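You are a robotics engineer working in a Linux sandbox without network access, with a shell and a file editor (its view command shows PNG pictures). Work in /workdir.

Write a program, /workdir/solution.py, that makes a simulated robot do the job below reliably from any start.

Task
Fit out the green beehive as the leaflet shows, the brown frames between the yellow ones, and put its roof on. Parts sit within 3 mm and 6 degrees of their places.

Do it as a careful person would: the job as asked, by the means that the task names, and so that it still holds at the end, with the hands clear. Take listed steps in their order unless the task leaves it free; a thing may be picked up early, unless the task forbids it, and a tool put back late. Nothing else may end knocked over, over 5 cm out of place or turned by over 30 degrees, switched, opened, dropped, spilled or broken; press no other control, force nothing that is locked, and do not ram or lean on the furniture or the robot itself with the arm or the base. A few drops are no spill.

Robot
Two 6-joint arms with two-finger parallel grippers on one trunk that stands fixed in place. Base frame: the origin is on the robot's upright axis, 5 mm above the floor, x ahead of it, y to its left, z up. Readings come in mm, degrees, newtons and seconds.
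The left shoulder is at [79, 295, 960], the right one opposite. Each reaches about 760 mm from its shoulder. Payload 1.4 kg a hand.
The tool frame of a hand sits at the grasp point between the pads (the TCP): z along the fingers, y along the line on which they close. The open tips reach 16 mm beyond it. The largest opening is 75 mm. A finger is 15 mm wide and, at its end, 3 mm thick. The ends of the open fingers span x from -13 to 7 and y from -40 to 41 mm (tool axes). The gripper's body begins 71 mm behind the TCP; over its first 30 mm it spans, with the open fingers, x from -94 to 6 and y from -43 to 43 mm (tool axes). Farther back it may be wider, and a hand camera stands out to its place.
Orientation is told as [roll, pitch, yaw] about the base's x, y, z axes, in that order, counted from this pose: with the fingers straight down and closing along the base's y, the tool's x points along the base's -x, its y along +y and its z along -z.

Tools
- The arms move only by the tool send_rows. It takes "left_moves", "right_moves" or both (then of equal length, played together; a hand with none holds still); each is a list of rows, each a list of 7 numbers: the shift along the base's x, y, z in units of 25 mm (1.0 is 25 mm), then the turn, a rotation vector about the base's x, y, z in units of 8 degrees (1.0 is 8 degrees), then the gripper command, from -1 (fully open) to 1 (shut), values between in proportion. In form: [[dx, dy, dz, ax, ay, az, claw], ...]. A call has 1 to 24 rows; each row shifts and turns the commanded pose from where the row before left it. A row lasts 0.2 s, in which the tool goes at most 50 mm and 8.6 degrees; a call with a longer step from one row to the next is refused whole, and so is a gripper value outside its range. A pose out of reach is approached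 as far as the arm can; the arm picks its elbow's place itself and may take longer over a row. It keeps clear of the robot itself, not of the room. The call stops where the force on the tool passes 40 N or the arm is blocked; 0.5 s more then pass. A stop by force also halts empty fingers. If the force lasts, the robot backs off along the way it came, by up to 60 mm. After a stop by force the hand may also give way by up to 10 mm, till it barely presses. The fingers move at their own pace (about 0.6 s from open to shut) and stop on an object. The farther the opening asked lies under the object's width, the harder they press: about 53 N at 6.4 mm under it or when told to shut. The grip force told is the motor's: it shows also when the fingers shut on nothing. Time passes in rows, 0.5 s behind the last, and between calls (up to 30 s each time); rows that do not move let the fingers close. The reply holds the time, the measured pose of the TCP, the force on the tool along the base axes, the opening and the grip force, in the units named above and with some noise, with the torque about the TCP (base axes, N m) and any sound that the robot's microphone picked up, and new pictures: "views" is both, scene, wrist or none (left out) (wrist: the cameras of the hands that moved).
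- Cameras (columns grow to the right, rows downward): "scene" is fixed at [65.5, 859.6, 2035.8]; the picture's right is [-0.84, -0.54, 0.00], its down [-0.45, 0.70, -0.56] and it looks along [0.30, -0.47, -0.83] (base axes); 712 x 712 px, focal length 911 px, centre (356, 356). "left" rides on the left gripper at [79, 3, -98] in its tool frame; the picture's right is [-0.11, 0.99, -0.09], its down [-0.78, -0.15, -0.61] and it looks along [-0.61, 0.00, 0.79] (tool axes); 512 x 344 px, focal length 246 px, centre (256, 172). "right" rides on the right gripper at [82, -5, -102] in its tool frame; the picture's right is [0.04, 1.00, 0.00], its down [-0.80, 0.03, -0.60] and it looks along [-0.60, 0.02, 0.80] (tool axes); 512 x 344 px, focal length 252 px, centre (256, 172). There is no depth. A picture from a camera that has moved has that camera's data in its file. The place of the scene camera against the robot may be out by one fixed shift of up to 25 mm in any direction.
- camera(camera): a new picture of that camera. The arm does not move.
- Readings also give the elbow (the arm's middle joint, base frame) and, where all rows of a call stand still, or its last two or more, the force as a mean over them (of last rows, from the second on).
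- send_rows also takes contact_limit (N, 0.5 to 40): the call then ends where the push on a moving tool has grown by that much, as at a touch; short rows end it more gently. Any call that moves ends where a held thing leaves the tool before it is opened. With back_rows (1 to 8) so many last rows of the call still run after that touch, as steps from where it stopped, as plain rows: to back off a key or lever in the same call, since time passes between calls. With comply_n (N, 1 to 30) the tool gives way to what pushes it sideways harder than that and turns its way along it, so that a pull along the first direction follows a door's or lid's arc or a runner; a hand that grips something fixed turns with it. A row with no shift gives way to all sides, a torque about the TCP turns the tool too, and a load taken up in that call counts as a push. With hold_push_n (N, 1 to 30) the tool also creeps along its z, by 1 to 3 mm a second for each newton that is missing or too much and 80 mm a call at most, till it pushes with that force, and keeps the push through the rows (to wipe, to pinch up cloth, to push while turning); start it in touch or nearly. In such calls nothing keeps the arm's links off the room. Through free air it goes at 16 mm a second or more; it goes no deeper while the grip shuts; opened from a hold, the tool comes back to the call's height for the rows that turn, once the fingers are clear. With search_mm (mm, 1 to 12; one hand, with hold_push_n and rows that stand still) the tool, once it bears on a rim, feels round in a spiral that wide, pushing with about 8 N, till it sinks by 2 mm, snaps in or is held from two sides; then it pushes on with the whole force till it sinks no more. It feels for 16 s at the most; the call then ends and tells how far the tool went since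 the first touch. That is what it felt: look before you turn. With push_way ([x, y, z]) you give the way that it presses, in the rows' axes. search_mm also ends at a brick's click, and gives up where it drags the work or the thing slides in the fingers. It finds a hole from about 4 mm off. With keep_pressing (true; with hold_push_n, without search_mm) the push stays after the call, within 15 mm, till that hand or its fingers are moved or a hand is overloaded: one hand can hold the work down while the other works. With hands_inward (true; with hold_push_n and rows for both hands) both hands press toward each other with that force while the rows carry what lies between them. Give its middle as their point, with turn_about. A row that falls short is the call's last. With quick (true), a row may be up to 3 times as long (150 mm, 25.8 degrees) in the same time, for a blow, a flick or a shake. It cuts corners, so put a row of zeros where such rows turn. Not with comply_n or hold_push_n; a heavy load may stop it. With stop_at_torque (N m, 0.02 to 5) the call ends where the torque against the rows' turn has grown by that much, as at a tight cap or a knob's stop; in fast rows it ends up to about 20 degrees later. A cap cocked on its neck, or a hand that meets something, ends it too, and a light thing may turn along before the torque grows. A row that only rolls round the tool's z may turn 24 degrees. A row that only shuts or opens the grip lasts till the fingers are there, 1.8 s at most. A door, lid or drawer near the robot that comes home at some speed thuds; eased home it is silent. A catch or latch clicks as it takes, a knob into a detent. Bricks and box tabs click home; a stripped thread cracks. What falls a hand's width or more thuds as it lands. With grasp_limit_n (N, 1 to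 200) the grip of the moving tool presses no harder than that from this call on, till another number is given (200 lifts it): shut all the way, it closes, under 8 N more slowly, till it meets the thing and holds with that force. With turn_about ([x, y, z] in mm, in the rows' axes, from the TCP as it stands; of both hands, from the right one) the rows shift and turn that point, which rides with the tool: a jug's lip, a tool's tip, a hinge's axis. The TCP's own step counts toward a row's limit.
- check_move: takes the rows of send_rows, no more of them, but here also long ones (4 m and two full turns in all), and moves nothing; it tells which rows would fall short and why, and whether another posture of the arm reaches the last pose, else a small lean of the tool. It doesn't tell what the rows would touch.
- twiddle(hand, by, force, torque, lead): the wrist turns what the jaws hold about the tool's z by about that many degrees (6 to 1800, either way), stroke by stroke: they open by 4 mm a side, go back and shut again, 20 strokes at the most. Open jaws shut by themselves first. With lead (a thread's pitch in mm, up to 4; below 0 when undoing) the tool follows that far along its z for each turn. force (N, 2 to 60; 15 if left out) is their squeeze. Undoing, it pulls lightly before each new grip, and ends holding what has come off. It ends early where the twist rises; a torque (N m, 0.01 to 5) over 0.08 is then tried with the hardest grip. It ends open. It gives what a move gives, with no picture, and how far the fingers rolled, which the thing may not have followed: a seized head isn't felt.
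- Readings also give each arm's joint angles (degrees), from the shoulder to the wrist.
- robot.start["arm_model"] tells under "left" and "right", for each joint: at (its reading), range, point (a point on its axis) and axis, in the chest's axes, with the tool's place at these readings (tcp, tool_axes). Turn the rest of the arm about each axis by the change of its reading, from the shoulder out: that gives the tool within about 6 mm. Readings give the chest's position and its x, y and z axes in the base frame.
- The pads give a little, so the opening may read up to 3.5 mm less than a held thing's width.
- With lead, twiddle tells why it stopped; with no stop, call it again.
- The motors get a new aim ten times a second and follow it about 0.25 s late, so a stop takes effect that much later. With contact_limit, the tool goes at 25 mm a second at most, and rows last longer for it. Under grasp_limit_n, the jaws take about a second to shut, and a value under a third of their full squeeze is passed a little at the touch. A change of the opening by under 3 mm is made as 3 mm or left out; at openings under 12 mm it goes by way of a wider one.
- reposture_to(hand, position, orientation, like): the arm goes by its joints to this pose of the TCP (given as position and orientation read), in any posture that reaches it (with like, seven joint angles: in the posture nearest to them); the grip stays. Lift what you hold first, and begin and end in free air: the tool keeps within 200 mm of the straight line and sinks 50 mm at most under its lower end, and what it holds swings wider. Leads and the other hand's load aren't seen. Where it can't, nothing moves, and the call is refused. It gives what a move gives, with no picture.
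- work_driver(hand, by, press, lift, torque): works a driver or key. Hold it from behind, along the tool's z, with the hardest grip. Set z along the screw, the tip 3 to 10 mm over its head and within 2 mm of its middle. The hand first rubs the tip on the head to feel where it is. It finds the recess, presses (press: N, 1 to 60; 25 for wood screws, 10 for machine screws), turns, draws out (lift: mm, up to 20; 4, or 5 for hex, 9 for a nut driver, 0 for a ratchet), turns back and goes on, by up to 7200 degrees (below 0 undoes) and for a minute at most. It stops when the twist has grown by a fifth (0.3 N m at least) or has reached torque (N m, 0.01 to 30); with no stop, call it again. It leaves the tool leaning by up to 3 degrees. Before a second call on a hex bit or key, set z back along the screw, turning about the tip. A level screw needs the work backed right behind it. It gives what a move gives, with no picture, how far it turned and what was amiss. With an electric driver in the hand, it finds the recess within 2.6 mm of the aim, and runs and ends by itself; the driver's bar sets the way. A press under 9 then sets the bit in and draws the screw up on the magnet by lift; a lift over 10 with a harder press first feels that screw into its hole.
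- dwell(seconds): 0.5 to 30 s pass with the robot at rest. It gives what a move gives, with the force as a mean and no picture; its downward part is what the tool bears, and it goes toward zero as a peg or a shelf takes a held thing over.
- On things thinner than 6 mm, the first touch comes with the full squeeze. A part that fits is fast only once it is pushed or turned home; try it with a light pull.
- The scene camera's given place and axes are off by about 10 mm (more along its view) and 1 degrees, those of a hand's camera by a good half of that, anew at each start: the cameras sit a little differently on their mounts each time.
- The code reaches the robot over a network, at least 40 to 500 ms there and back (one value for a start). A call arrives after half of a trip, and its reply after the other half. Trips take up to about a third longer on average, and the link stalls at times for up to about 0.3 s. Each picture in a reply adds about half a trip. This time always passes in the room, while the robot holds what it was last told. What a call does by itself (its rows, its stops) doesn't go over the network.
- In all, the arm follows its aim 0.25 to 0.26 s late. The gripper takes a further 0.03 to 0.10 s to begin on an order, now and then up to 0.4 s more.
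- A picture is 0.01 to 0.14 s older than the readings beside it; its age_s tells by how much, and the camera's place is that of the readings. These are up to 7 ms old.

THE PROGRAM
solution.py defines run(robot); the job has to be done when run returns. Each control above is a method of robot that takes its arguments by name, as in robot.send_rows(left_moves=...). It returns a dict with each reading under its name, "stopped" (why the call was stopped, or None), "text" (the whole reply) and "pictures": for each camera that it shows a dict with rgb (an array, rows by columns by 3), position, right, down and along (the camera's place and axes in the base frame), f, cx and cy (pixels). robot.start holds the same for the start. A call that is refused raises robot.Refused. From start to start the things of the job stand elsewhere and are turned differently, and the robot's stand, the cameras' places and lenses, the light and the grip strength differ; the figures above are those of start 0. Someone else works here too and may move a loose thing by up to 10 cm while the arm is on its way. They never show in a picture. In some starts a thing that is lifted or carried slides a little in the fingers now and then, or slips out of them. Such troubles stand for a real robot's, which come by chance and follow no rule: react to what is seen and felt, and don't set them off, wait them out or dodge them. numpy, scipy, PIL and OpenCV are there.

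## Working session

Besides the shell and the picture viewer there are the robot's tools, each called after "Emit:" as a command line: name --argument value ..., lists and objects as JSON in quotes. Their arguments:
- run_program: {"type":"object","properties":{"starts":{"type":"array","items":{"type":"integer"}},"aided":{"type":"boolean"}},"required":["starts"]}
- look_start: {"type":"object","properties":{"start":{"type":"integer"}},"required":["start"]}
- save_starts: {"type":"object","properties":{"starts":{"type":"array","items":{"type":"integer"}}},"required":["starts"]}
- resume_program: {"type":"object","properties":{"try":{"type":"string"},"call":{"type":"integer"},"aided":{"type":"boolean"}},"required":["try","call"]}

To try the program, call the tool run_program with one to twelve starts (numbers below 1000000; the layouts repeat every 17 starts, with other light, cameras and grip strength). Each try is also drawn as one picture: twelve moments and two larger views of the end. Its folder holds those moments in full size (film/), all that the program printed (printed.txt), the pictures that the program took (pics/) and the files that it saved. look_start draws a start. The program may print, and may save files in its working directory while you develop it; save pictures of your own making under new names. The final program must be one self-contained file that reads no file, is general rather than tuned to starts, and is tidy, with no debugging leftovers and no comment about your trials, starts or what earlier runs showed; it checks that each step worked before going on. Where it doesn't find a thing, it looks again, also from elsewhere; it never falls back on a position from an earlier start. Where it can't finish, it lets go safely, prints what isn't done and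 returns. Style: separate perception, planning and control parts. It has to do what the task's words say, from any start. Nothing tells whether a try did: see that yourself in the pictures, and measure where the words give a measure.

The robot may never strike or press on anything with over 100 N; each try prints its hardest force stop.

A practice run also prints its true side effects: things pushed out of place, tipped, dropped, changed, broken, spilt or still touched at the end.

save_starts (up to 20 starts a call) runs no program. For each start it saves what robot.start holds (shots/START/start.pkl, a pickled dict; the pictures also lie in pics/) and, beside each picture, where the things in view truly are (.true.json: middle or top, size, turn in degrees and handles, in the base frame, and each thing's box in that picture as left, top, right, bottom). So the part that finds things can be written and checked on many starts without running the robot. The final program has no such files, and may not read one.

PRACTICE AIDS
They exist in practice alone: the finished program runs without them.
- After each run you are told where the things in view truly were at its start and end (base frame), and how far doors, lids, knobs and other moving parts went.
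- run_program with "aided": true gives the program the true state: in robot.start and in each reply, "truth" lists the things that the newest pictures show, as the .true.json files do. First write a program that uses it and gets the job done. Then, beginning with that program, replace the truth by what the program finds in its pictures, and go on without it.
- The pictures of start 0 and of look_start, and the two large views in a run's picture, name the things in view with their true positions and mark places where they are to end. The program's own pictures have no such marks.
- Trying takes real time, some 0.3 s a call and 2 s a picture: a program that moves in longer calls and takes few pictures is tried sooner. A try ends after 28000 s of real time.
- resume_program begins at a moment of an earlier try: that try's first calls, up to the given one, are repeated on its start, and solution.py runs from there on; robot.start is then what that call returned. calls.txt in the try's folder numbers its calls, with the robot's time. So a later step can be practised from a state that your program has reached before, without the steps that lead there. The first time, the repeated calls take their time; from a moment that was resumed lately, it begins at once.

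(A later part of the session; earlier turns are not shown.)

```bash
cd /workdir && cat src/a_geometry.py src/b_shapes.py
```

```text
"""Fit out the model beehive as its leaflet shows, and put the roof on.

The file has five parts:
  models      the geometry of the robot and of the kit,
  perception  one Kalman filter over the arms' errors and all poses, fed by edges in the pictures,
  planning    grasps, hand-overs, viewpoints and paths that touch nothing,
  control     arm motion that allows for the friction in the joints,
  the job     the leaflet's steps, each checked before the next.

Lengths are in mm and angles in radians unless a name says otherwise. Poses are 4 x 4 matrices and
twists are (shift, rotation vector). The world frame has the base's axes, with z = 0 on the table top.
"""
import itertools
from contextlib import contextmanager, suppress
from dataclasses import dataclass, replace
from types import SimpleNamespace

import cv2
import numpy as np
from scipy.linalg import block_diag
from scipy.spatial.transform import Rotation

# ======================================================================================================
# Models: poses
# ======================================================================================================

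DEG = np.pi / 180
X, Y, Z = np.eye(3)
BOTH_WAYS = (-1, 1)


def placed(position=(0, 0, 0), rotation=np.eye(3)):
    position, rotation = np.asarray(position, float), np.asarray(rotation, float)
    pose = np.zeros(np.broadcast_shapes(position.shape[:-1], rotation.shape[:-2]) + (4, 4))
    pose[..., :3, :3], pose[..., :3, 3], pose[..., 3, 3] = rotation, position, 1
    return pose


def turned(axis, angle):
    """A turn about the x, y or z axis (0, 1 or 2)."""
    i, j = (axis + 1) % 3, (axis + 2) % 3
    pose = np.zeros(np.shape(angle) + (4, 4))
    pose[..., axis, axis] = pose[..., 3, 3] = 1
    pose[..., i, i] = pose[..., j, j] = np.cos(angle)
    pose[..., j, i] = np.sin(angle)
    pose[..., i, j] = -pose[..., j, i]
    return pose


def moved(twist):
    twist = np.array(twist, float)
    return placed(twist[..., :3], Rotation.from_rotvec(twist[..., 3:]).as_matrix())


def twist_of(pose):
    return np.concatenate([pose[..., :3, 3], Rotation.from_matrix(pose[..., :3, :3]).as_rotvec()], -1)


def inverse(pose):
    back = pose[..., :3, :3].swapaxes(-1, -2)
    return placed(-(back @ pose[..., :3, 3:])[..., 0], back)


def carry(pose, points):
    return points @ pose[..., :3, :3].swapaxes(-1, -2) + pose[..., None, :3, 3]


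def adjoint(pose):
    """Maps a twist in the frame `pose` to the same motion told in the outer frame."""
    (x, y, z), rotation = pose[:3, 3], pose[:3, :3]
    out = np.zeros((6, 6))
    out[:3, :3] = out[3:, 3:] = rotation
    out[:3, 3:] = np.array([[0, -z, y], [z, 0, -x], [-y, x, 0]]) @ rotation
    return out


def length(vectors):
    return np.linalg.norm(vectors, axis=-1)


def unit(vectors):
    return vectors / (length(vectors)[..., None] + 1e-12)


def grid(*axes):
    return np.array(list(itertools.product(*axes)), float)


def between(first, last, count):
    """Poses on the straight way from `first` to `last`, both included."""
    return first @ moved(np.outer(np.linspace(0, 1, count), twist_of(inverse(first) @ last)))


# ======================================================================================================
# Models: the robot
# ======================================================================================================

SIDES = {'left': 1, 'right': -1}
SHOULDERS = {hand: np.array([60.0, 300 * side, 960]) for hand, side in SIDES.items()}
# For each joint: the offset from the joint before, the axis, and the sense of the turn.
LINKS = [((0, 0, 0), 2, 1), ((20, 0, 0), 1, 1), ((0, 0, 264), 1, 1),
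         ((-60, 0, 245), 1, 1), ((0, 0, 74), 0, -1), ((0, 0, 0), 2, -1)]
FLANGE_TO_TOOL = placed((44, 0, 166.3))
JOINT_LOW = np.array([-145, -86, 22, -88, -88, -118]) * DEG
JOINT_HIGH = np.array([145, 116, 173, 88, 88, 118]) * DEG
# The link that bears a mass, the mass's place on it, and its kilograms.
MASSES = [(1, (0, 0, 132), 1.47), (2, (-54, 0, 122), 0.98), (3, (-55, 0, 62), 0.47),
          (4, (0, 0, 0), 0.40), (5, (0, 0, 75), 0.55)]
FULL_GAP = 75.0
PAD_MIDDLE = np.array([-1.5, 0, 9])
# Sections through a finger in the tool frame: z, x of its back and its front, and its thickness.
FINGER = np.array([[16.3, -5.7, 5.1, 2.3], [9, -12.8, 7.1, 2.3], [0, -20, 6.7, 4.2], [-10, -27.4, 6.7, 5.9],
                   [-20, -36.5, 7.1, 9.1], [-30, -49, 7.2, 13.4], [-40, -63, 7.2, 17.6],
                   [-49, -93, 7.2, 21.2], [-62, -94, 7.2, 23]])


def link_frames(joints):
    """The frames of the six links and of the tool, from the foot of the arm."""
    frame, frames = np.eye(4), []
    for index, (offset, axis, sense) in enumerate(LINKS):
        step = turned(axis, sense * joints[..., index])
        step[..., :3, 3] = offset
        frame = frame @ step
        frames.append(frame)
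    return np.stack(frames + [frame @ FLANGE_TO_TOOL], -3)


def joint_twists(frames):
    """One row for each joint: the twist that a turn of it gives, in the frame that `frames` are in."""
    axes = np.stack([sense * frames[..., i, :3, axis] for i, (_, axis, sense) in enumerate(LINKS)], -2)
    return np.concatenate([np.cross(frames[..., :6, :3, 3], axes), axes], -1)


def gravity_torques(frames):
    """The torque in N m that the arm's own weight puts on each joint."""
    twists = joint_twists(frames)
    torques = np.zeros(twists.shape[:-1])
    for link, place, mass in MASSES:
        point = carry(frames[..., link, :, :], np.array([place]))
        rise = twists[..., 2] + twists[..., 3] * point[..., 1] - twists[..., 4] * point[..., 0]
        torques[..., :link + 1] -= 9.81e-3 * mass * rise[..., :link + 1]
    return torques


def solve_joints(tool):
    """The joint angles for tool poses told from the foot of the arm; NaN where they are too far."""
    wrist = (tool @ inverse(FLANGE_TO_TOOL))[..., :3, 3]
    swing = np.arctan2(wrist[..., 1], wrist[..., 0])
    in_plane = turned(2, -swing) @ tool
    pitch = np.arctan2(in_plane[..., 0, 2], in_plane[..., 2, 2]) % (2 * np.pi)
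    out = length(wrist[..., :2]) - 20 - 74 * np.sin(pitch)
    up = wrist[..., 2] - 74 * np.cos(pitch)
    upper, fore = 264, np.hypot(60, 245)
    cosine = (out ** 2 + up ** 2 - upper ** 2 - fore ** 2) / (2 * upper * fore)
    bend = np.arccos(np.where(np.abs(cosine) > 1.05, np.nan, np.clip(cosine, -1, 1)))
    shoulder = np.arctan2(out, up) - np.arctan2(fore * np.sin(bend), upper + fore * cosine)
    elbow = bend + np.arctan2(60, 245)
    rest = turned(1, -pitch) @ in_plane
    return np.stack([swing, shoulder, elbow, pitch - shoulder - elbow,
                     np.arctan2(rest[..., 1, 2], rest[..., 2, 2]),
                     np.arctan2(rest[..., 0, 1], rest[..., 0, 0])], -1)


def joint_room(joints):
    """How far the joint nearest to a limit is from it; negative where there is no such posture."""
    return np.nan_to_num(np.minimum(joints - JOINT_LOW, JOINT_HIGH - joints).min(-1), nan=-1.0)


def ball_row(first, last, radius, count):
    return np.c_[np.linspace(first, last, count), np.full(count, radius)]


def gripper_balls(gap, camera):
    """Balls (x, y, z, radius) in the tool frame that fill the gripper and its camera."""
    balls = []
    for z in (14.8, 10, 5, 0, -6, -13, -21, -30, -41, -58):
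        back, front, thickness = (np.interp(-z, -FINGER[:, 0], FINGER[:, i]) for i in (1, 2, 3))
        radius = thickness / 2 + 0.3
        for side in BOTH_WAYS:
            y = side * (gap / 2 + radius)
            balls.append(ball_row((back + 0.7 * radius, y, z), (front - 0.8 * radius, y, z), radius, 4))
    balls += [ball_row((-85, y, -80), (-3, y, -80), 12, 5) for y in (-32, -11, 11, 32)]
    housing = camera + (6, 0, -10)
    balls += [ball_row((-44, 0, -105), (-44, 0, -170), 32, 3), [[-82, 0, -97, 16]],
              ball_row((0, 0, -124), housing, 8, 5), [[*housing, 20]]]
    return np.vstack(balls)


def gripper_blocks(gap):
    """Corner sets in the tool frame whose convex hulls cover the fingers and their carriage."""
    blocks = [grid((-94, 8), np.multiply(BOTH_WAYS, max(52, gap / 2 + 26)), (-60, -90))]
    for side in BOTH_WAYS:
        sections = [grid((back, front), (side * gap / 2, side * (gap / 2 + thickness)), (z,))
                    for z, back, front, thickness in FINGER]
        blocks += [np.vstack(pair) for pair in zip(sections, sections[1:])]
    return blocks


LINK_BALLS = {1: ball_row((0, 0, 0), (0, 0, 264), 46, 7),
              2: ball_row((-60, 0, 40), (-60, 0, 245), 40, 6),
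              3: np.array([[0, 0, 35, 36], [-45, 0, 45, 36], [-68, 0, 74, 40]])}
# The bench that bears the arms, in the base frame: lowest and highest corner.
TRUNK = np.array([[-200.0, -460, 805], [160, 460, 895]])


# ======================================================================================================
# Models: the kit
# ======================================================================================================

# Looks of each material as (log brightness, log red/green, log green/blue): the mean on faces that are
# turned up, the mean on the others, and the spread.
MATERIALS = {
    'table': ((-0.50, 0.14, 0.32), (-0.50, 0.14, 0.32), (0.40, 0.06, 0.08)),
    'black': ((-2.00, 0.03, 0.12), (-2.00, 0.03, 0.12), (0.30, 0.10, 0.12)),
    'robot': ((-1.40, 0.02, 0.03), (-1.40, 0.02, 0.03), (0.45, 0.09, 0.12)),
    'green': ((-0.85, -0.22, 0.46), (-1.05, -0.23, 0.51), (0.50, 0.09, 0.12)),
    'liner': ((-0.70, 0.18, 0.40), (-0.70, 0.18, 0.40), (0.45, 0.09, 0.13)),
    'metal': ((-0.75, -0.02, 0.13), (-0.86, 0.10, 0.30), (0.38, 0.09, 0.12)),
    'lid': ((-0.65, 0.11, 0.17), (-0.78, 0.12, 0.28), (0.30, 0.07, 0.11)),
    'blue': ((-0.75, -0.38, -0.35), (-1.24, -0.34, -0.34), (0.55, 0.20, 0.18)),
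    'cork': ((-0.85, 0.38, 0.49), (-1.35, 0.41, 0.52), (0.30, 0.07, 0.11)),
    'handle': ((-0.65, 0.31, 0.45), (-1.15, 0.40, 0.50), (0.28, 0.08, 0.11)),
    'board': ((-0.80, 0.28, 0.22), (-1.55, 0.36, 0.29), (0.30, 0.09, 0.10)),
    'pale': ((-0.15, 0.07, 0.19), (-0.80, 0.20, 0.37), (0.33, 0.07, 0.10)),
    'wood': ((-1.21, 0.33, 0.43), (-1.42, 0.40, 0.47), (0.42, 0.08, 0.13)),
    'dark wood': ((-1.30, 0.36, 0.42), (-1.60, 0.36, 0.38), (0.40, 0.09, 0.16)),
    'white': ((-0.08, 0.01, 0.03), (-0.65, 0.08, 0.15), (0.28, 0.06, 0.10)),
    'yellow': ((-0.45, 0.11, 0.97), (-1.00, 0.23, 1.04), (0.38, 0.10, 0.26)),
    'brown': ((-0.90, 0.47, 0.33), (-1.50, 0.54, 0.37), (0.35, 0.11, 0.12)),
    'any bar': ((-0.66, 0.29, 0.62), (-1.30, 0.39, 0.70), (0.40, 0.22, 0.36)),
    'comb': ((-0.70, 0.24, 0.48), (-1.20, 0.27, 0.44), (0.58, 0.12, 0.16)),
    'grating': ((-0.50, 0.06, 0.12), (-1.10, 0.15, 0.25), (0.50, 0.10, 0.17)),
    'vent': ((-0.45, 0.04, 0.08), (-1.00, 0.15, 0.26), (0.38, 0.07, 0.11)),
    'orange': ((-0.65, 0.44, 0.82), (-1.20, 0.70, 0.86), (0.28, 0.12, 0.25)),
    'red': ((-0.99, 1.02, 0.13), (-1.55, 1.13, 0.26), (0.32, 0.26, 0.14)),
}
MATERIAL_INDEX = {name: index for index, name in enumerate(MATERIALS)}
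BOX, POST, HOLE = range(3)


def box(xs, ys, zs, material):
    low, high = np.sort([xs, ys, zs]).T
    return BOX, low, high, MATERIAL_INDEX[material]


def slab(width, depth, zs, material):
    return box((-width / 2, width / 2), (-depth / 2, depth / 2), zs, material)


def post(diameter, zs, material, at=(0, 0), kind=POST):
    """An upright cylinder; as a HOLE it is bored through the first solid of its shape."""
    half = np.array(BOTH_WAYS) * diameter / 2
    return (kind,) + box(at[0] + half, at[1] + half, zs, material)[1:]


class Shape:
    """A union of boxes and upright cylinders, with sample points along their edges."""

    SPACING = 2.0

    def __init__(self, solids):
        self.kind, self.low, self.high, self.material = (np.array(column) for column in zip(*solids))
        self.bounds = np.array([self.low.min(0), self.high.max(0)])
        self.middle = self.bounds.mean(0)
        self.core = np.average((self.low + self.high) / 2, 0, np.prod(self.high - self.low, 1))
        self.radius = length(self.bounds[1] - self.middle)
        lines = [line for solid in zip(self.kind, self.low, self.high) for line in self._lines(*solid)]
        self.edge_points, self.edge_ways = (np.vstack(column) for column in zip(*lines))
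        hull = np.vstack([points[np.unique(np.r_[0:len(points):8, -1])] for points, _ in lines])
        self.skin = hull[np.unique(np.round(hull / 4), axis=0, return_index=True)[1]]

    def _straight(self, first, last):
        count = max(1, int(length(last - first) / self.SPACING))
        shares = (np.arange(count)[:, None] + 0.9) / (count + 0.8)
        return first + shares * (last - first), np.tile(unit(last - first), (count, 1))

    def _lines(self, kind, low, high):
        if kind == BOX:
            corners = grid(*zip(low, high))
            return [self._straight(a, b) for a, b in itertools.combinations(corners, 2) if (a != b).sum() == 1]
        radius = (high[0] - low[0]) / 2
        angles = np.linspace(0, 2 * np.pi, int(2 * np.pi * radius / self.SPACING), endpoint=False)
        spokes = np.c_[np.cos(angles), np.sin(angles), 0 * angles]
        return [(np.r_[low[:2] + radius, z] + radius * spokes, np.cross(Z, spokes)) for z in (low[2], high[2])]

    def edges(self, eye):
        """Points and directions of the edges, with the outlines of the cylinders as seen from `eye`."""
        lines = [(self.edge_points, self.edge_ways)]
        for low, high in zip(self.low[self.kind == POST], self.high[self.kind == POST]):
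            radius = (high[0] - low[0]) / 2
            away = eye[:2] - low[:2] - radius
            for side in BOTH_WAYS:
                angle = np.arctan2(away[1], away[0]) + side * np.arccos(radius / max(length(away), radius))
                foot = low[:2] + radius * (1 + np.array([np.cos(angle), np.sin(angle)]))
                lines.append(self._straight(np.r_[foot, low[2]], np.r_[foot, high[2]]))
        return [np.vstack(column) for column in zip(*lines)]

    def cast(self, eye, rays):
        """For each ray: how far it goes, and the material and the outward normal where it ends."""
        rays = np.where(np.abs(rays) < 1e-9, 1e-9, rays)
        first, second = ((bound - eye).T[:, None] / rays.T[..., None]
                         for bound in (self.low + 0.02, self.high - 0.02))
        near, far = np.minimum(first, second), np.maximum(first, second)
        for i in np.flatnonzero(self.kind != BOX):
            away = eye[:2] - (self.low[i, :2] + self.high[i, :2]) / 2
            radius = (self.high[i, 0] - self.low[i, 0]) / 2 + (0.05 if self.kind[i] == HOLE else -0.05)
            a, b = (rays[:, :2] ** 2).sum(1), rays[:, :2] @ away
            square = b * b - a * (away @ away - radius ** 2)
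            root = np.where(square > 0, np.sqrt(np.abs(square)), -1e3)
            near[:2, :, i], far[:2, :, i] = (-b - root) / a, (-b + root) / a
        entry = near.max(0)
        for i in np.flatnonzero(self.kind == HOLE):
            inside = (entry[:, 0] >= near[0, :, i]) & (entry[:, 0] <= far[0, :, i])
            entry[inside, 0] = near[0, inside, 0] = far[0, inside, i]
            entry[:, i] = np.inf
        entry[(entry > far.min(0)) | (entry < 0)] = np.inf
        each, solid = np.arange(len(rays)), entry.argmin(1)
        normals = -np.sign(rays) * np.eye(3)[near[:, each, solid].argmax(0)]
        return entry[each, solid], self.material[solid], normals

    def distance(self, points):
        """The signed distance of points from the shape, its holes taken as filled."""
        solid = self.kind != HOLE
        half = (self.high - self.low)[solid] / 2
        offsets = np.abs(points[:, None] - self.low[solid] - half)
        posts = self.kind[solid] == POST
        offsets[:, posts, 0], offsets[:, posts, 1] = length(offsets[:, posts, :2]), 0
        return outside(offsets - half).min(1)


def outside(excess):
    """The signed distance from a box, given by how much a point exceeds its half sizes."""
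    return length(np.maximum(excess, 0)) + np.minimum(excess.max(-1), 0)


# The hive's frame has its origin under the middle of the box, the feeder's end at +x, the front at -y.
FRONT, RIM, LEDGE = -70.0, 142.5, 119.0
ENTRANCE_X, VENT_X = -50.2, 55.4
FEED_HOLE, CELL_HOLE = (79.4, 30.1), (-56.2, 0)


def hive_solids():
    solids = [slab(245.2, 140, (0, 14.1), 'green')]
    spacers = [(-105, -100), (-79.8, -66.1), (-45.8, -32.1), (-11.7, 2.2), (22.2, 33.1), (47.5, 69.2),
               (89.5, 105.5)]
    for side in BOTH_WAYS:
        def pair(a, b, middle=0.0):
            return middle + side * a, middle + side * b
        solids += [box((-122.6, 122.6), pair(63.3, 70), (0, RIM), 'green'),
                   box(pair(116.1, 122.6), (-70, 70), (0, RIM), 'green'),
                   box((-116.1, 116.1), pair(54.1, 63.3), (14.1, LEDGE), 'liner'),
                   box(pair(106.8, 116.1), (-63.3, 63.3), (14.1, 134.9), 'liner'),
                   box(pair(29.3, 42.2, ENTRANCE_X), (FRONT, FRONT - 32.3), (1.4, 7.2), 'metal'),
                   box(pair(35.8, 42.2, ENTRANCE_X), (FRONT, FRONT - 32.3), (7.2, 14.2), 'metal'),
                   box(pair(29.3, 42.2, ENTRANCE_X), (FRONT, FRONT - 28.1), (14.2, 17.1), 'metal')]
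        solids += [box(xs, pair(54.1, 63.3), (LEDGE, 125.7), 'metal') for xs in spacers]
        for x in (ENTRANCE_X, VENT_X):
            solids += [box(pair(20.95, 25.1, x), (FRONT, FRONT - 5.55), (21.2, 59.2), 'metal'),
                       box(pair(16.1, 25.1, x), (FRONT - 5.55, FRONT - 8.2), (21.2, 55.4), 'metal')]
    for x in (ENTRANCE_X, VENT_X):
        solids += [box((x - 25.1, x + 25.1), (FRONT, FRONT - 8.2), (18.4, 21.2), 'metal'),
                   box((x - 13, x + 13), (FRONT, FRONT - 0.2), (23.2, 41.5), 'black')]
    return solids


def rack_solids():
    solids = [slab(194, 128, (0, 4.6), 'wood')]
    for ys in ((-64, -55.4), (55.4, 64)):
        solids.append(box((-97, 97), ys, (92, 112), 'wood'))
        for side in BOTH_WAYS:
            solids.append(box((88 * side, 97 * side), ys, (4.6, 92), 'wood'))
            solids += [box((a * side, b * side), ys, (112, 116.7), 'wood') for a, b in ((8, 27.5), (48.5, 65.5),
                                                                                       (87, 97))]
    return solids


def feeder_solids():
    solids = [slab(46.4, 100.2, (0, 4.3), 'blue')]
    for side in BOTH_WAYS:
        solids += [box((21.3 * side, 23.2 * side), (-50.1, 50.1), (0, 83.7), 'blue'),
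                   box((-23.2, 23.2), (48.3 * side, 50.1 * side), (0, 83.7), 'blue'),
                   box((-8.8, 8.8), (50.1 * side, 61.9 * side), (70, 83.7), 'blue')]
    return solids


def frame_solids(material):
    return [slab(17.8, 123.9, (91.9, 105.7), material), slab(17.7, 97.7, (0, 91.9), 'comb')]


def slide_solids(material):
    return [slab(39.9, 4, (0, 59.9), material), box((-6.7, 6.7), (-21.7, -2), (44.4, 59.5), material)]


SHAPES = {name: Shape(solids) for name, solids in {
    'hive': hive_solids(),
    'rack': rack_solids(),
    'holder': [slab(120, 50, (0, 5.1), 'dark wood'), box((-60, 60), (-3.8, 2.2), (5.1, 28), 'dark wood'),
               box((-60, 60), (7.5, 13.6), (5.1, 28), 'dark wood')],
    'landing board': [slab(70, 52, (0, 5.2), 'white'), box((-14.6, 14.6), (-26, -16.4), (5.2, 21.2), 'white')],
    'entrance slide': slide_solids('yellow'),
    'vent slide': slide_solids('vent'),
    'feeder': feeder_solids(),
    'float': [slab(38.3, 91.5, (0, 6.7), 'cork'), post(11.8, (6.7, 75), 'handle')],
    'excluder': [slab(12, 124, (103.3, 116.8), 'white'), slab(3.4, 105.1, (0, 103.3), 'grating')],
    'any frame': frame_solids('any bar'),
    'brood frame': frame_solids('brown'),
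    'honey frame': frame_solids('yellow'),
    'crown board': [slab(229.5, 124.3, (0, 7.5), 'board'), slab(43.5, 15.3, (7.5, 25.2), 'pale'),
                    post(31.9, (0, 7.5), 'board', FEED_HOLE, HOLE), post(22.9, (0, 7.5), 'board', CELL_HOLE, HOLE)],
    'feed bung': [post(39.6, (8.4, 23.8), 'red'), post(29.8, (0, 8.4), 'red')],
    'cell plug': [post(30.7, (8.4, 23.6), 'orange'), post(21, (0, 8.4), 'orange')],
    'roof': [slab(98.7, 16, (39.5, 60.7), 'handle'), slab(261.6, 156.6, (33.5, 39.5), 'lid'),
             slab(262, 156.8, (0, 33.5), 'green')],
}.items()}
```

```bash
cd /workdir && cat src/c_belief.py
```

```text
# ======================================================================================================
# Perception: what is believed about the arms, the cameras and the things
# ======================================================================================================

USUAL_TABLE_HEIGHT = 740.0


class Belief:
    """The mean and covariance of all unknowns. Each owner of some of them holds a slot."""

    def __init__(self):
        self.mean, self.cov = np.zeros(0), np.zeros((0, 0))

    def add(self, spread, mean=0.0):
        first = len(self.mean)
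        self.mean = np.r_[self.mean, np.broadcast_to(mean, len(spread))]
        self.cov = block_diag(self.cov, np.diag(np.square(spread)))
        return slice(first, len(self.mean))

    def fade(self, slot, kept, fresh):
        """Keeps the share `kept` of a slot's value and adds the covariance `fresh`."""
        self.mean[slot] *= kept
        self.cov[slot] *= kept
        self.cov[:, slot] *= kept
        self.cov[slot, slot] += fresh

    def observe(self, slopes, misses, noise, gate=np.inf):
        """Takes in measurements that miss what was expected, unless they miss it beyond belief."""
        doubt = slopes @ self.cov @ slopes.T + noise
        if misses @ np.linalg.solve(doubt, misses) < gate:
            gain = np.linalg.solve(doubt, slopes @ self.cov).T
            self.mean, self.cov = self.mean + gain @ misses, self.cov - gain @ doubt @ gain.T

    def columns(self, slot, block):
        out = np.zeros((len(block), len(self.mean)))
        out[:, slot] = block
        return out


class Frame:
    """An uncertain pose, fixed to its parent or, with none, to the table."""

    def __init__(self, belief):
        self.belief, self.slot = belief, belief.add(np.zeros(6))
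        self.parent, self.anchor = None, None

    @property
    def known(self):
        return self.anchor is not None and (self.parent is None or self.parent.known)

    @property
    def local_pose(self):
        return self.anchor @ moved(self.belief.mean[self.slot])

    @property
    def pose(self):
        return self.parent.pose @ self.local_pose if self.parent else self.local_pose

    def jacobian(self):
        """How the frame moves in the world, as a twist, with each unknown."""
        own = self.belief.columns(self.slot, adjoint(self.pose))
        return own + self.parent.jacobian() if self.parent else own

    def put(self, pose, spread, parent=None, about=None):
        self.parent, self.anchor = parent, inverse(parent.pose) @ pose if parent else pose
        self.belief.fade(self.slot, 0, 0)
        self.loosen(spread, about)

    def loosen(self, spread, about=None):
        """Adds doubt, in mm and degrees, along the axes of `about`; else along the world's axes."""
        about = placed(self.pose[:3, 3]) if about is None else about
        root = adjoint(inverse(self.pose) @ about) * np.multiply(spread, [1, 1, 1, DEG, DEG, DEG])
        self.belief.fade(self.slot, 1, root @ root.T)


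class Thing(Frame):
    def __init__(self, belief, name, scale_slot):
        super().__init__(belief)
        self.name, self.scale_slot = name, scale_slot
        self.misses = 0

    @property
    def shape(self):
        return SHAPES[self.name]

    @property
    def scale(self):
        return self.belief.mean[self.scale_slot][0]

    @property
    def skin(self):
        return self.shape.skin * self.scale

    @property
    def corners(self):
        return grid(*self.shape.bounds.T) * self.scale

    @property
    def middle_pose(self):
        return self.pose @ placed(self.shape.middle * self.scale)

    @property
    def middle(self):
        return self.middle_pose[:3, 3]

    @property
    def stack(self):
        """The thing with all that it rests on."""
        return [self] + (self.parent.stack if isinstance(self.parent, Thing) else [])

    def stir(self, amount):
        """Adds the doubt, of about so many mm, that comes of being held or touched."""
        if isinstance(self.parent, ArmModel):
            self.loosen(amount * np.array([1, 0.3, 1, 0.5, 1.5, 0.5]), self.parent.pose @ placed(PAD_MIDDLE))
        else:
            tips, turns = 0.5 * (self.parent is not None), 45 / self.shape.radius
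            self.loosen(amount * np.array([1, 1, tips, tips * turns, tips * turns, turns]), placed(self.middle))


def overlap(first, first_pose, second, second_pose):
    """How deep two things at these poses reach into each other; below 0, how far they are apart."""
    pairs = (first, first_pose), (second, second_pose)
    return -min(solid.shape.distance(carry(inverse(place) @ pose, thing.skin) / solid.scale).min()
                for (thing, pose), (solid, place) in (pairs, pairs[::-1]))


@dataclass
class Posture:
    joints: np.ndarray
    gap: float
    play: float = 0.0  # where in its free play the first joint lies, from -1 to 1
    strain: np.ndarray = 0.0  # the torques that the joints bear beside the arm's weight


class ArmModel:
    """Where an arm truly is, given its readings. As a frame it stands for the tool."""

    WOBBLE = np.r_[[1.3] * 3, [0.2 * DEG] * 3]
    PLAY = 0.15 * DEG
    GIVE = np.array([0, 0.045, 0.025, 0.45, 0.6, 0]) * DEG  # for a N m
    known = True

    def __init__(self, belief, hand, base):
        self.belief, self.hand = belief, hand
        self.foot = Frame(belief)
        self.foot.put(base.pose @ placed(SHOULDERS[hand]) @ turned(1, -0.7 * DEG), (15, 10, 6, 0.2, 0.5, 0.1), base)
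        self.zeros = belief.add(np.array([0.6, 0.6, 0.5, 3, 2.2, 2.5]) * DEG)
        self.give = belief.add(np.array([0, 0.03, 0.03, 0.25, 0.3, 0]) * DEG, self.GIVE)
        self.play = belief.add([0.08 * DEG], self.PLAY)
        self.tool_error = belief.add([1.5] * 3 + [0.4 * DEG] * 3, (0.6, 0, -1, 0, 0, 0))
        self.wobble = belief.add(self.WOBBLE)
        self.posture = None
        self.camera_mount = None

    def trust_reading(self):
        """The errors of the foot and the joints mostly cancel at the fingertips, in an easy posture."""
        read = self.foot.parent.pose @ placed(SHOULDERS[self.hand]) @ link_frames(self.posture.joints)[6]
        slopes = (adjoint(placed(-read[:3, 3])) @ (self.jacobian() - self.foot.parent.jacobian()))[:3]
        self.belief.observe(slopes, (read - self.pose)[:3, 3], np.diag([3, 5, 3]) ** 2)

    def take_posture(self, posture):
        """The error that the model leaves is alike in postures that are near each other."""
        if self.posture is not None:
            way = length(posture.joints - self.posture.joints)
            kept = np.exp(-way ** 2 - 0.06 * min(1, way / (0.5 * DEG)))
            self.belief.fade(self.wobble, kept, np.diag((1 - kept ** 2) * self.WOBBLE ** 2))
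        self.posture = posture

    def _bend(self, joints):
        mean, torques = self.belief.mean, gravity_torques(link_frames(joints))
        bend = mean[self.zeros] + mean[self.give] * (torques + self.posture.strain)
        bend[..., 0] += mean[self.play][0] * self.posture.play
        bend[..., 3:5] += 0.1 * DEG * np.tanh(torques[..., 3:5] / 0.03)
        return bend

    def _tool_offset(self):
        return moved(self.belief.mean[self.tool_error] + self.belief.mean[self.wobble])

    def frames(self, joints):
        frames = self.foot.pose @ link_frames(joints + self._bend(joints))
        frames[..., 6, :, :] = frames[..., 6, :, :] @ self._tool_offset()
        return frames

    def joints_for(self, tool):
        """The readings at which the tool truly has these poses."""
        true = solve_joints(inverse(self.foot.pose) @ tool @ inverse(self._tool_offset()))
        return true - self._bend(true - self._bend(true))

    @property
    def pose(self):
        return self.frames(self.posture.joints)[6]

    def jacobian(self):
        frames = self.frames(self.posture.joints)
        twists, out = joint_twists(frames).T, self.foot.jacobian()
        out[:, self.zeros] = twists
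        out[:, self.give] = twists * (gravity_torques(frames) + self.posture.strain)
        out[:, self.play] = twists[:, :1] * self.posture.play
        out[:, self.tool_error] = out[:, self.wobble] = adjoint(frames[6])
        return out

    def velocities(self, spots):
        """For each joint: how points of the world that ride on the tool move as it turns."""
        twists = joint_twists(self.frames(self.posture.joints))[:, None]
        return twists[..., :3] + np.cross(twists[..., 3:], spots)

    def balls(self, joints, gap):
        """Middles and radii of balls that fill the arm; those of the links come first."""
        frames = self.frames(joints)
        groups = {**LINK_BALLS, 6: gripper_balls(gap, self.camera_mount[:3, 3])}
        middles = [carry(frames[..., link, :, :], balls[:, :3]) for link, balls in groups.items()]
        return np.concatenate(middles, -2), np.concatenate([balls[:, 3] for balls in groups.values()])


class World:
    """The robot and the things on the table."""

    def __init__(self):
        self.belief = belief = Belief()
        self.base = Frame(belief)
        self.base.put(placed(-USUAL_TABLE_HEIGHT * Z), (0, 0, 12, 0, 0, 0))
        self.arms = {hand: ArmModel(belief, hand, self.base) for hand in SIDES}
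        self.scene_camera = Frame(belief)
        kit_scale, holder_scale = belief.add([0.05], 1), belief.add([0.05], 1)
        names = [name for name in SHAPES if 'frame' not in name] + ['any frame'] * 4
        self.things = [Thing(belief, name, holder_scale if name == 'holder' else kit_scale) for name in names]
        self.table = np.array([[400.0, 0], [500, -200], [500, 200]])  # corners of what is known to be table

    def __getitem__(self, name):
        return self.named(name)[0]

    def named(self, name):
        return [thing for thing in self.things if thing.name == name]

    def known(self):
        return [thing for thing in self.things if thing.known]

    def family(self, parent):
        """A thing with all that rests in or on it."""
        return [parent] + [thing for child in self.known() if child.parent is parent
                           for thing in self.family(child)]

    def note_table(self):
        """Wherever things stand, there is table."""
        corners = [carry(thing.pose, thing.corners)[:, :2] for thing in self.known() if thing.parent is None]
        self.table = cv2.convexHull(np.vstack(corners + [self.table]).astype(np.float32))[:, 0]

    def overhang(self, points):
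        """How far points lie beyond what is known to be table."""
        sides = unit(np.roll(self.table, -1, 0) - self.table) @ [[0, -1], [1, 0]]
        return (points[..., :2] @ sides.T - (self.table * sides).sum(1)).max(-1)

    def held_by(self, arm):
        return next((thing for thing in self.known() if thing.parent is arm), None)

    def other(self, arm):
        return next(other for other in self.arms.values() if other is not arm)

    def save(self):
        return self.belief.mean.copy(), self.belief.cov.copy(), [(t.parent, t.anchor) for t in self.things]

    def restore(self, saved):
        self.belief.mean, self.belief.cov = saved[0].copy(), saved[1].copy()
        for thing, (parent, anchor) in zip(self.things, saved[2]):
            thing.parent, thing.anchor = parent, anchor

    @contextmanager
    def at(self, postures):
        """Thinks of the arms as in these postures for a while."""
        now = {hand: arm.posture for hand, arm in self.arms.items()}
        for hand, arm in self.arms.items():
            arm.take_posture(postures[hand])
        try:
            yield
        finally:
            for hand, arm in self.arms.items():
                arm.take_posture(now[hand])


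def read_tool(reply, hand):
    """The tool pose as the motors tell it, from the foot of the arm."""
    rotation = Rotation.from_euler('xyz', reply[hand + '_orientation'], degrees=True).as_matrix()
    return placed(reply[hand + '_position'] - SHOULDERS[hand], rotation @ np.diag([-1, 1, -1]))


def read_joints(reply, hand):
    """The joint angles, made finer than their rounded readings with the help of the tool's."""
    side, angles = SIDES[hand], reply[hand + '_joint angles']
    joints = DEG * np.array([-side * angles[0], angles[1], angles[3], angles[4],
                             side * (angles[5] - 90), side * angles[6]])
    frames = link_frames(joints)
    weights = np.array([10, 10, 10, 1e3, 1e3, 1e3])
    slopes = joint_twists(inverse(frames[6]) @ frames) * weights
    miss = twist_of(inverse(frames[6]) @ read_tool(reply, hand)) * weights
    return joints + np.linalg.solve(slopes @ slopes.T + 2e6 * np.eye(6), slopes @ miss)


def read_camera(shot):
    """The pose that a picture's data give its camera in the base frame."""
    axes = np.transpose([shot['right'], shot['down'], shot['along']])
    return placed(shot['position'], Rotation.from_matrix(axes).as_matrix())
```

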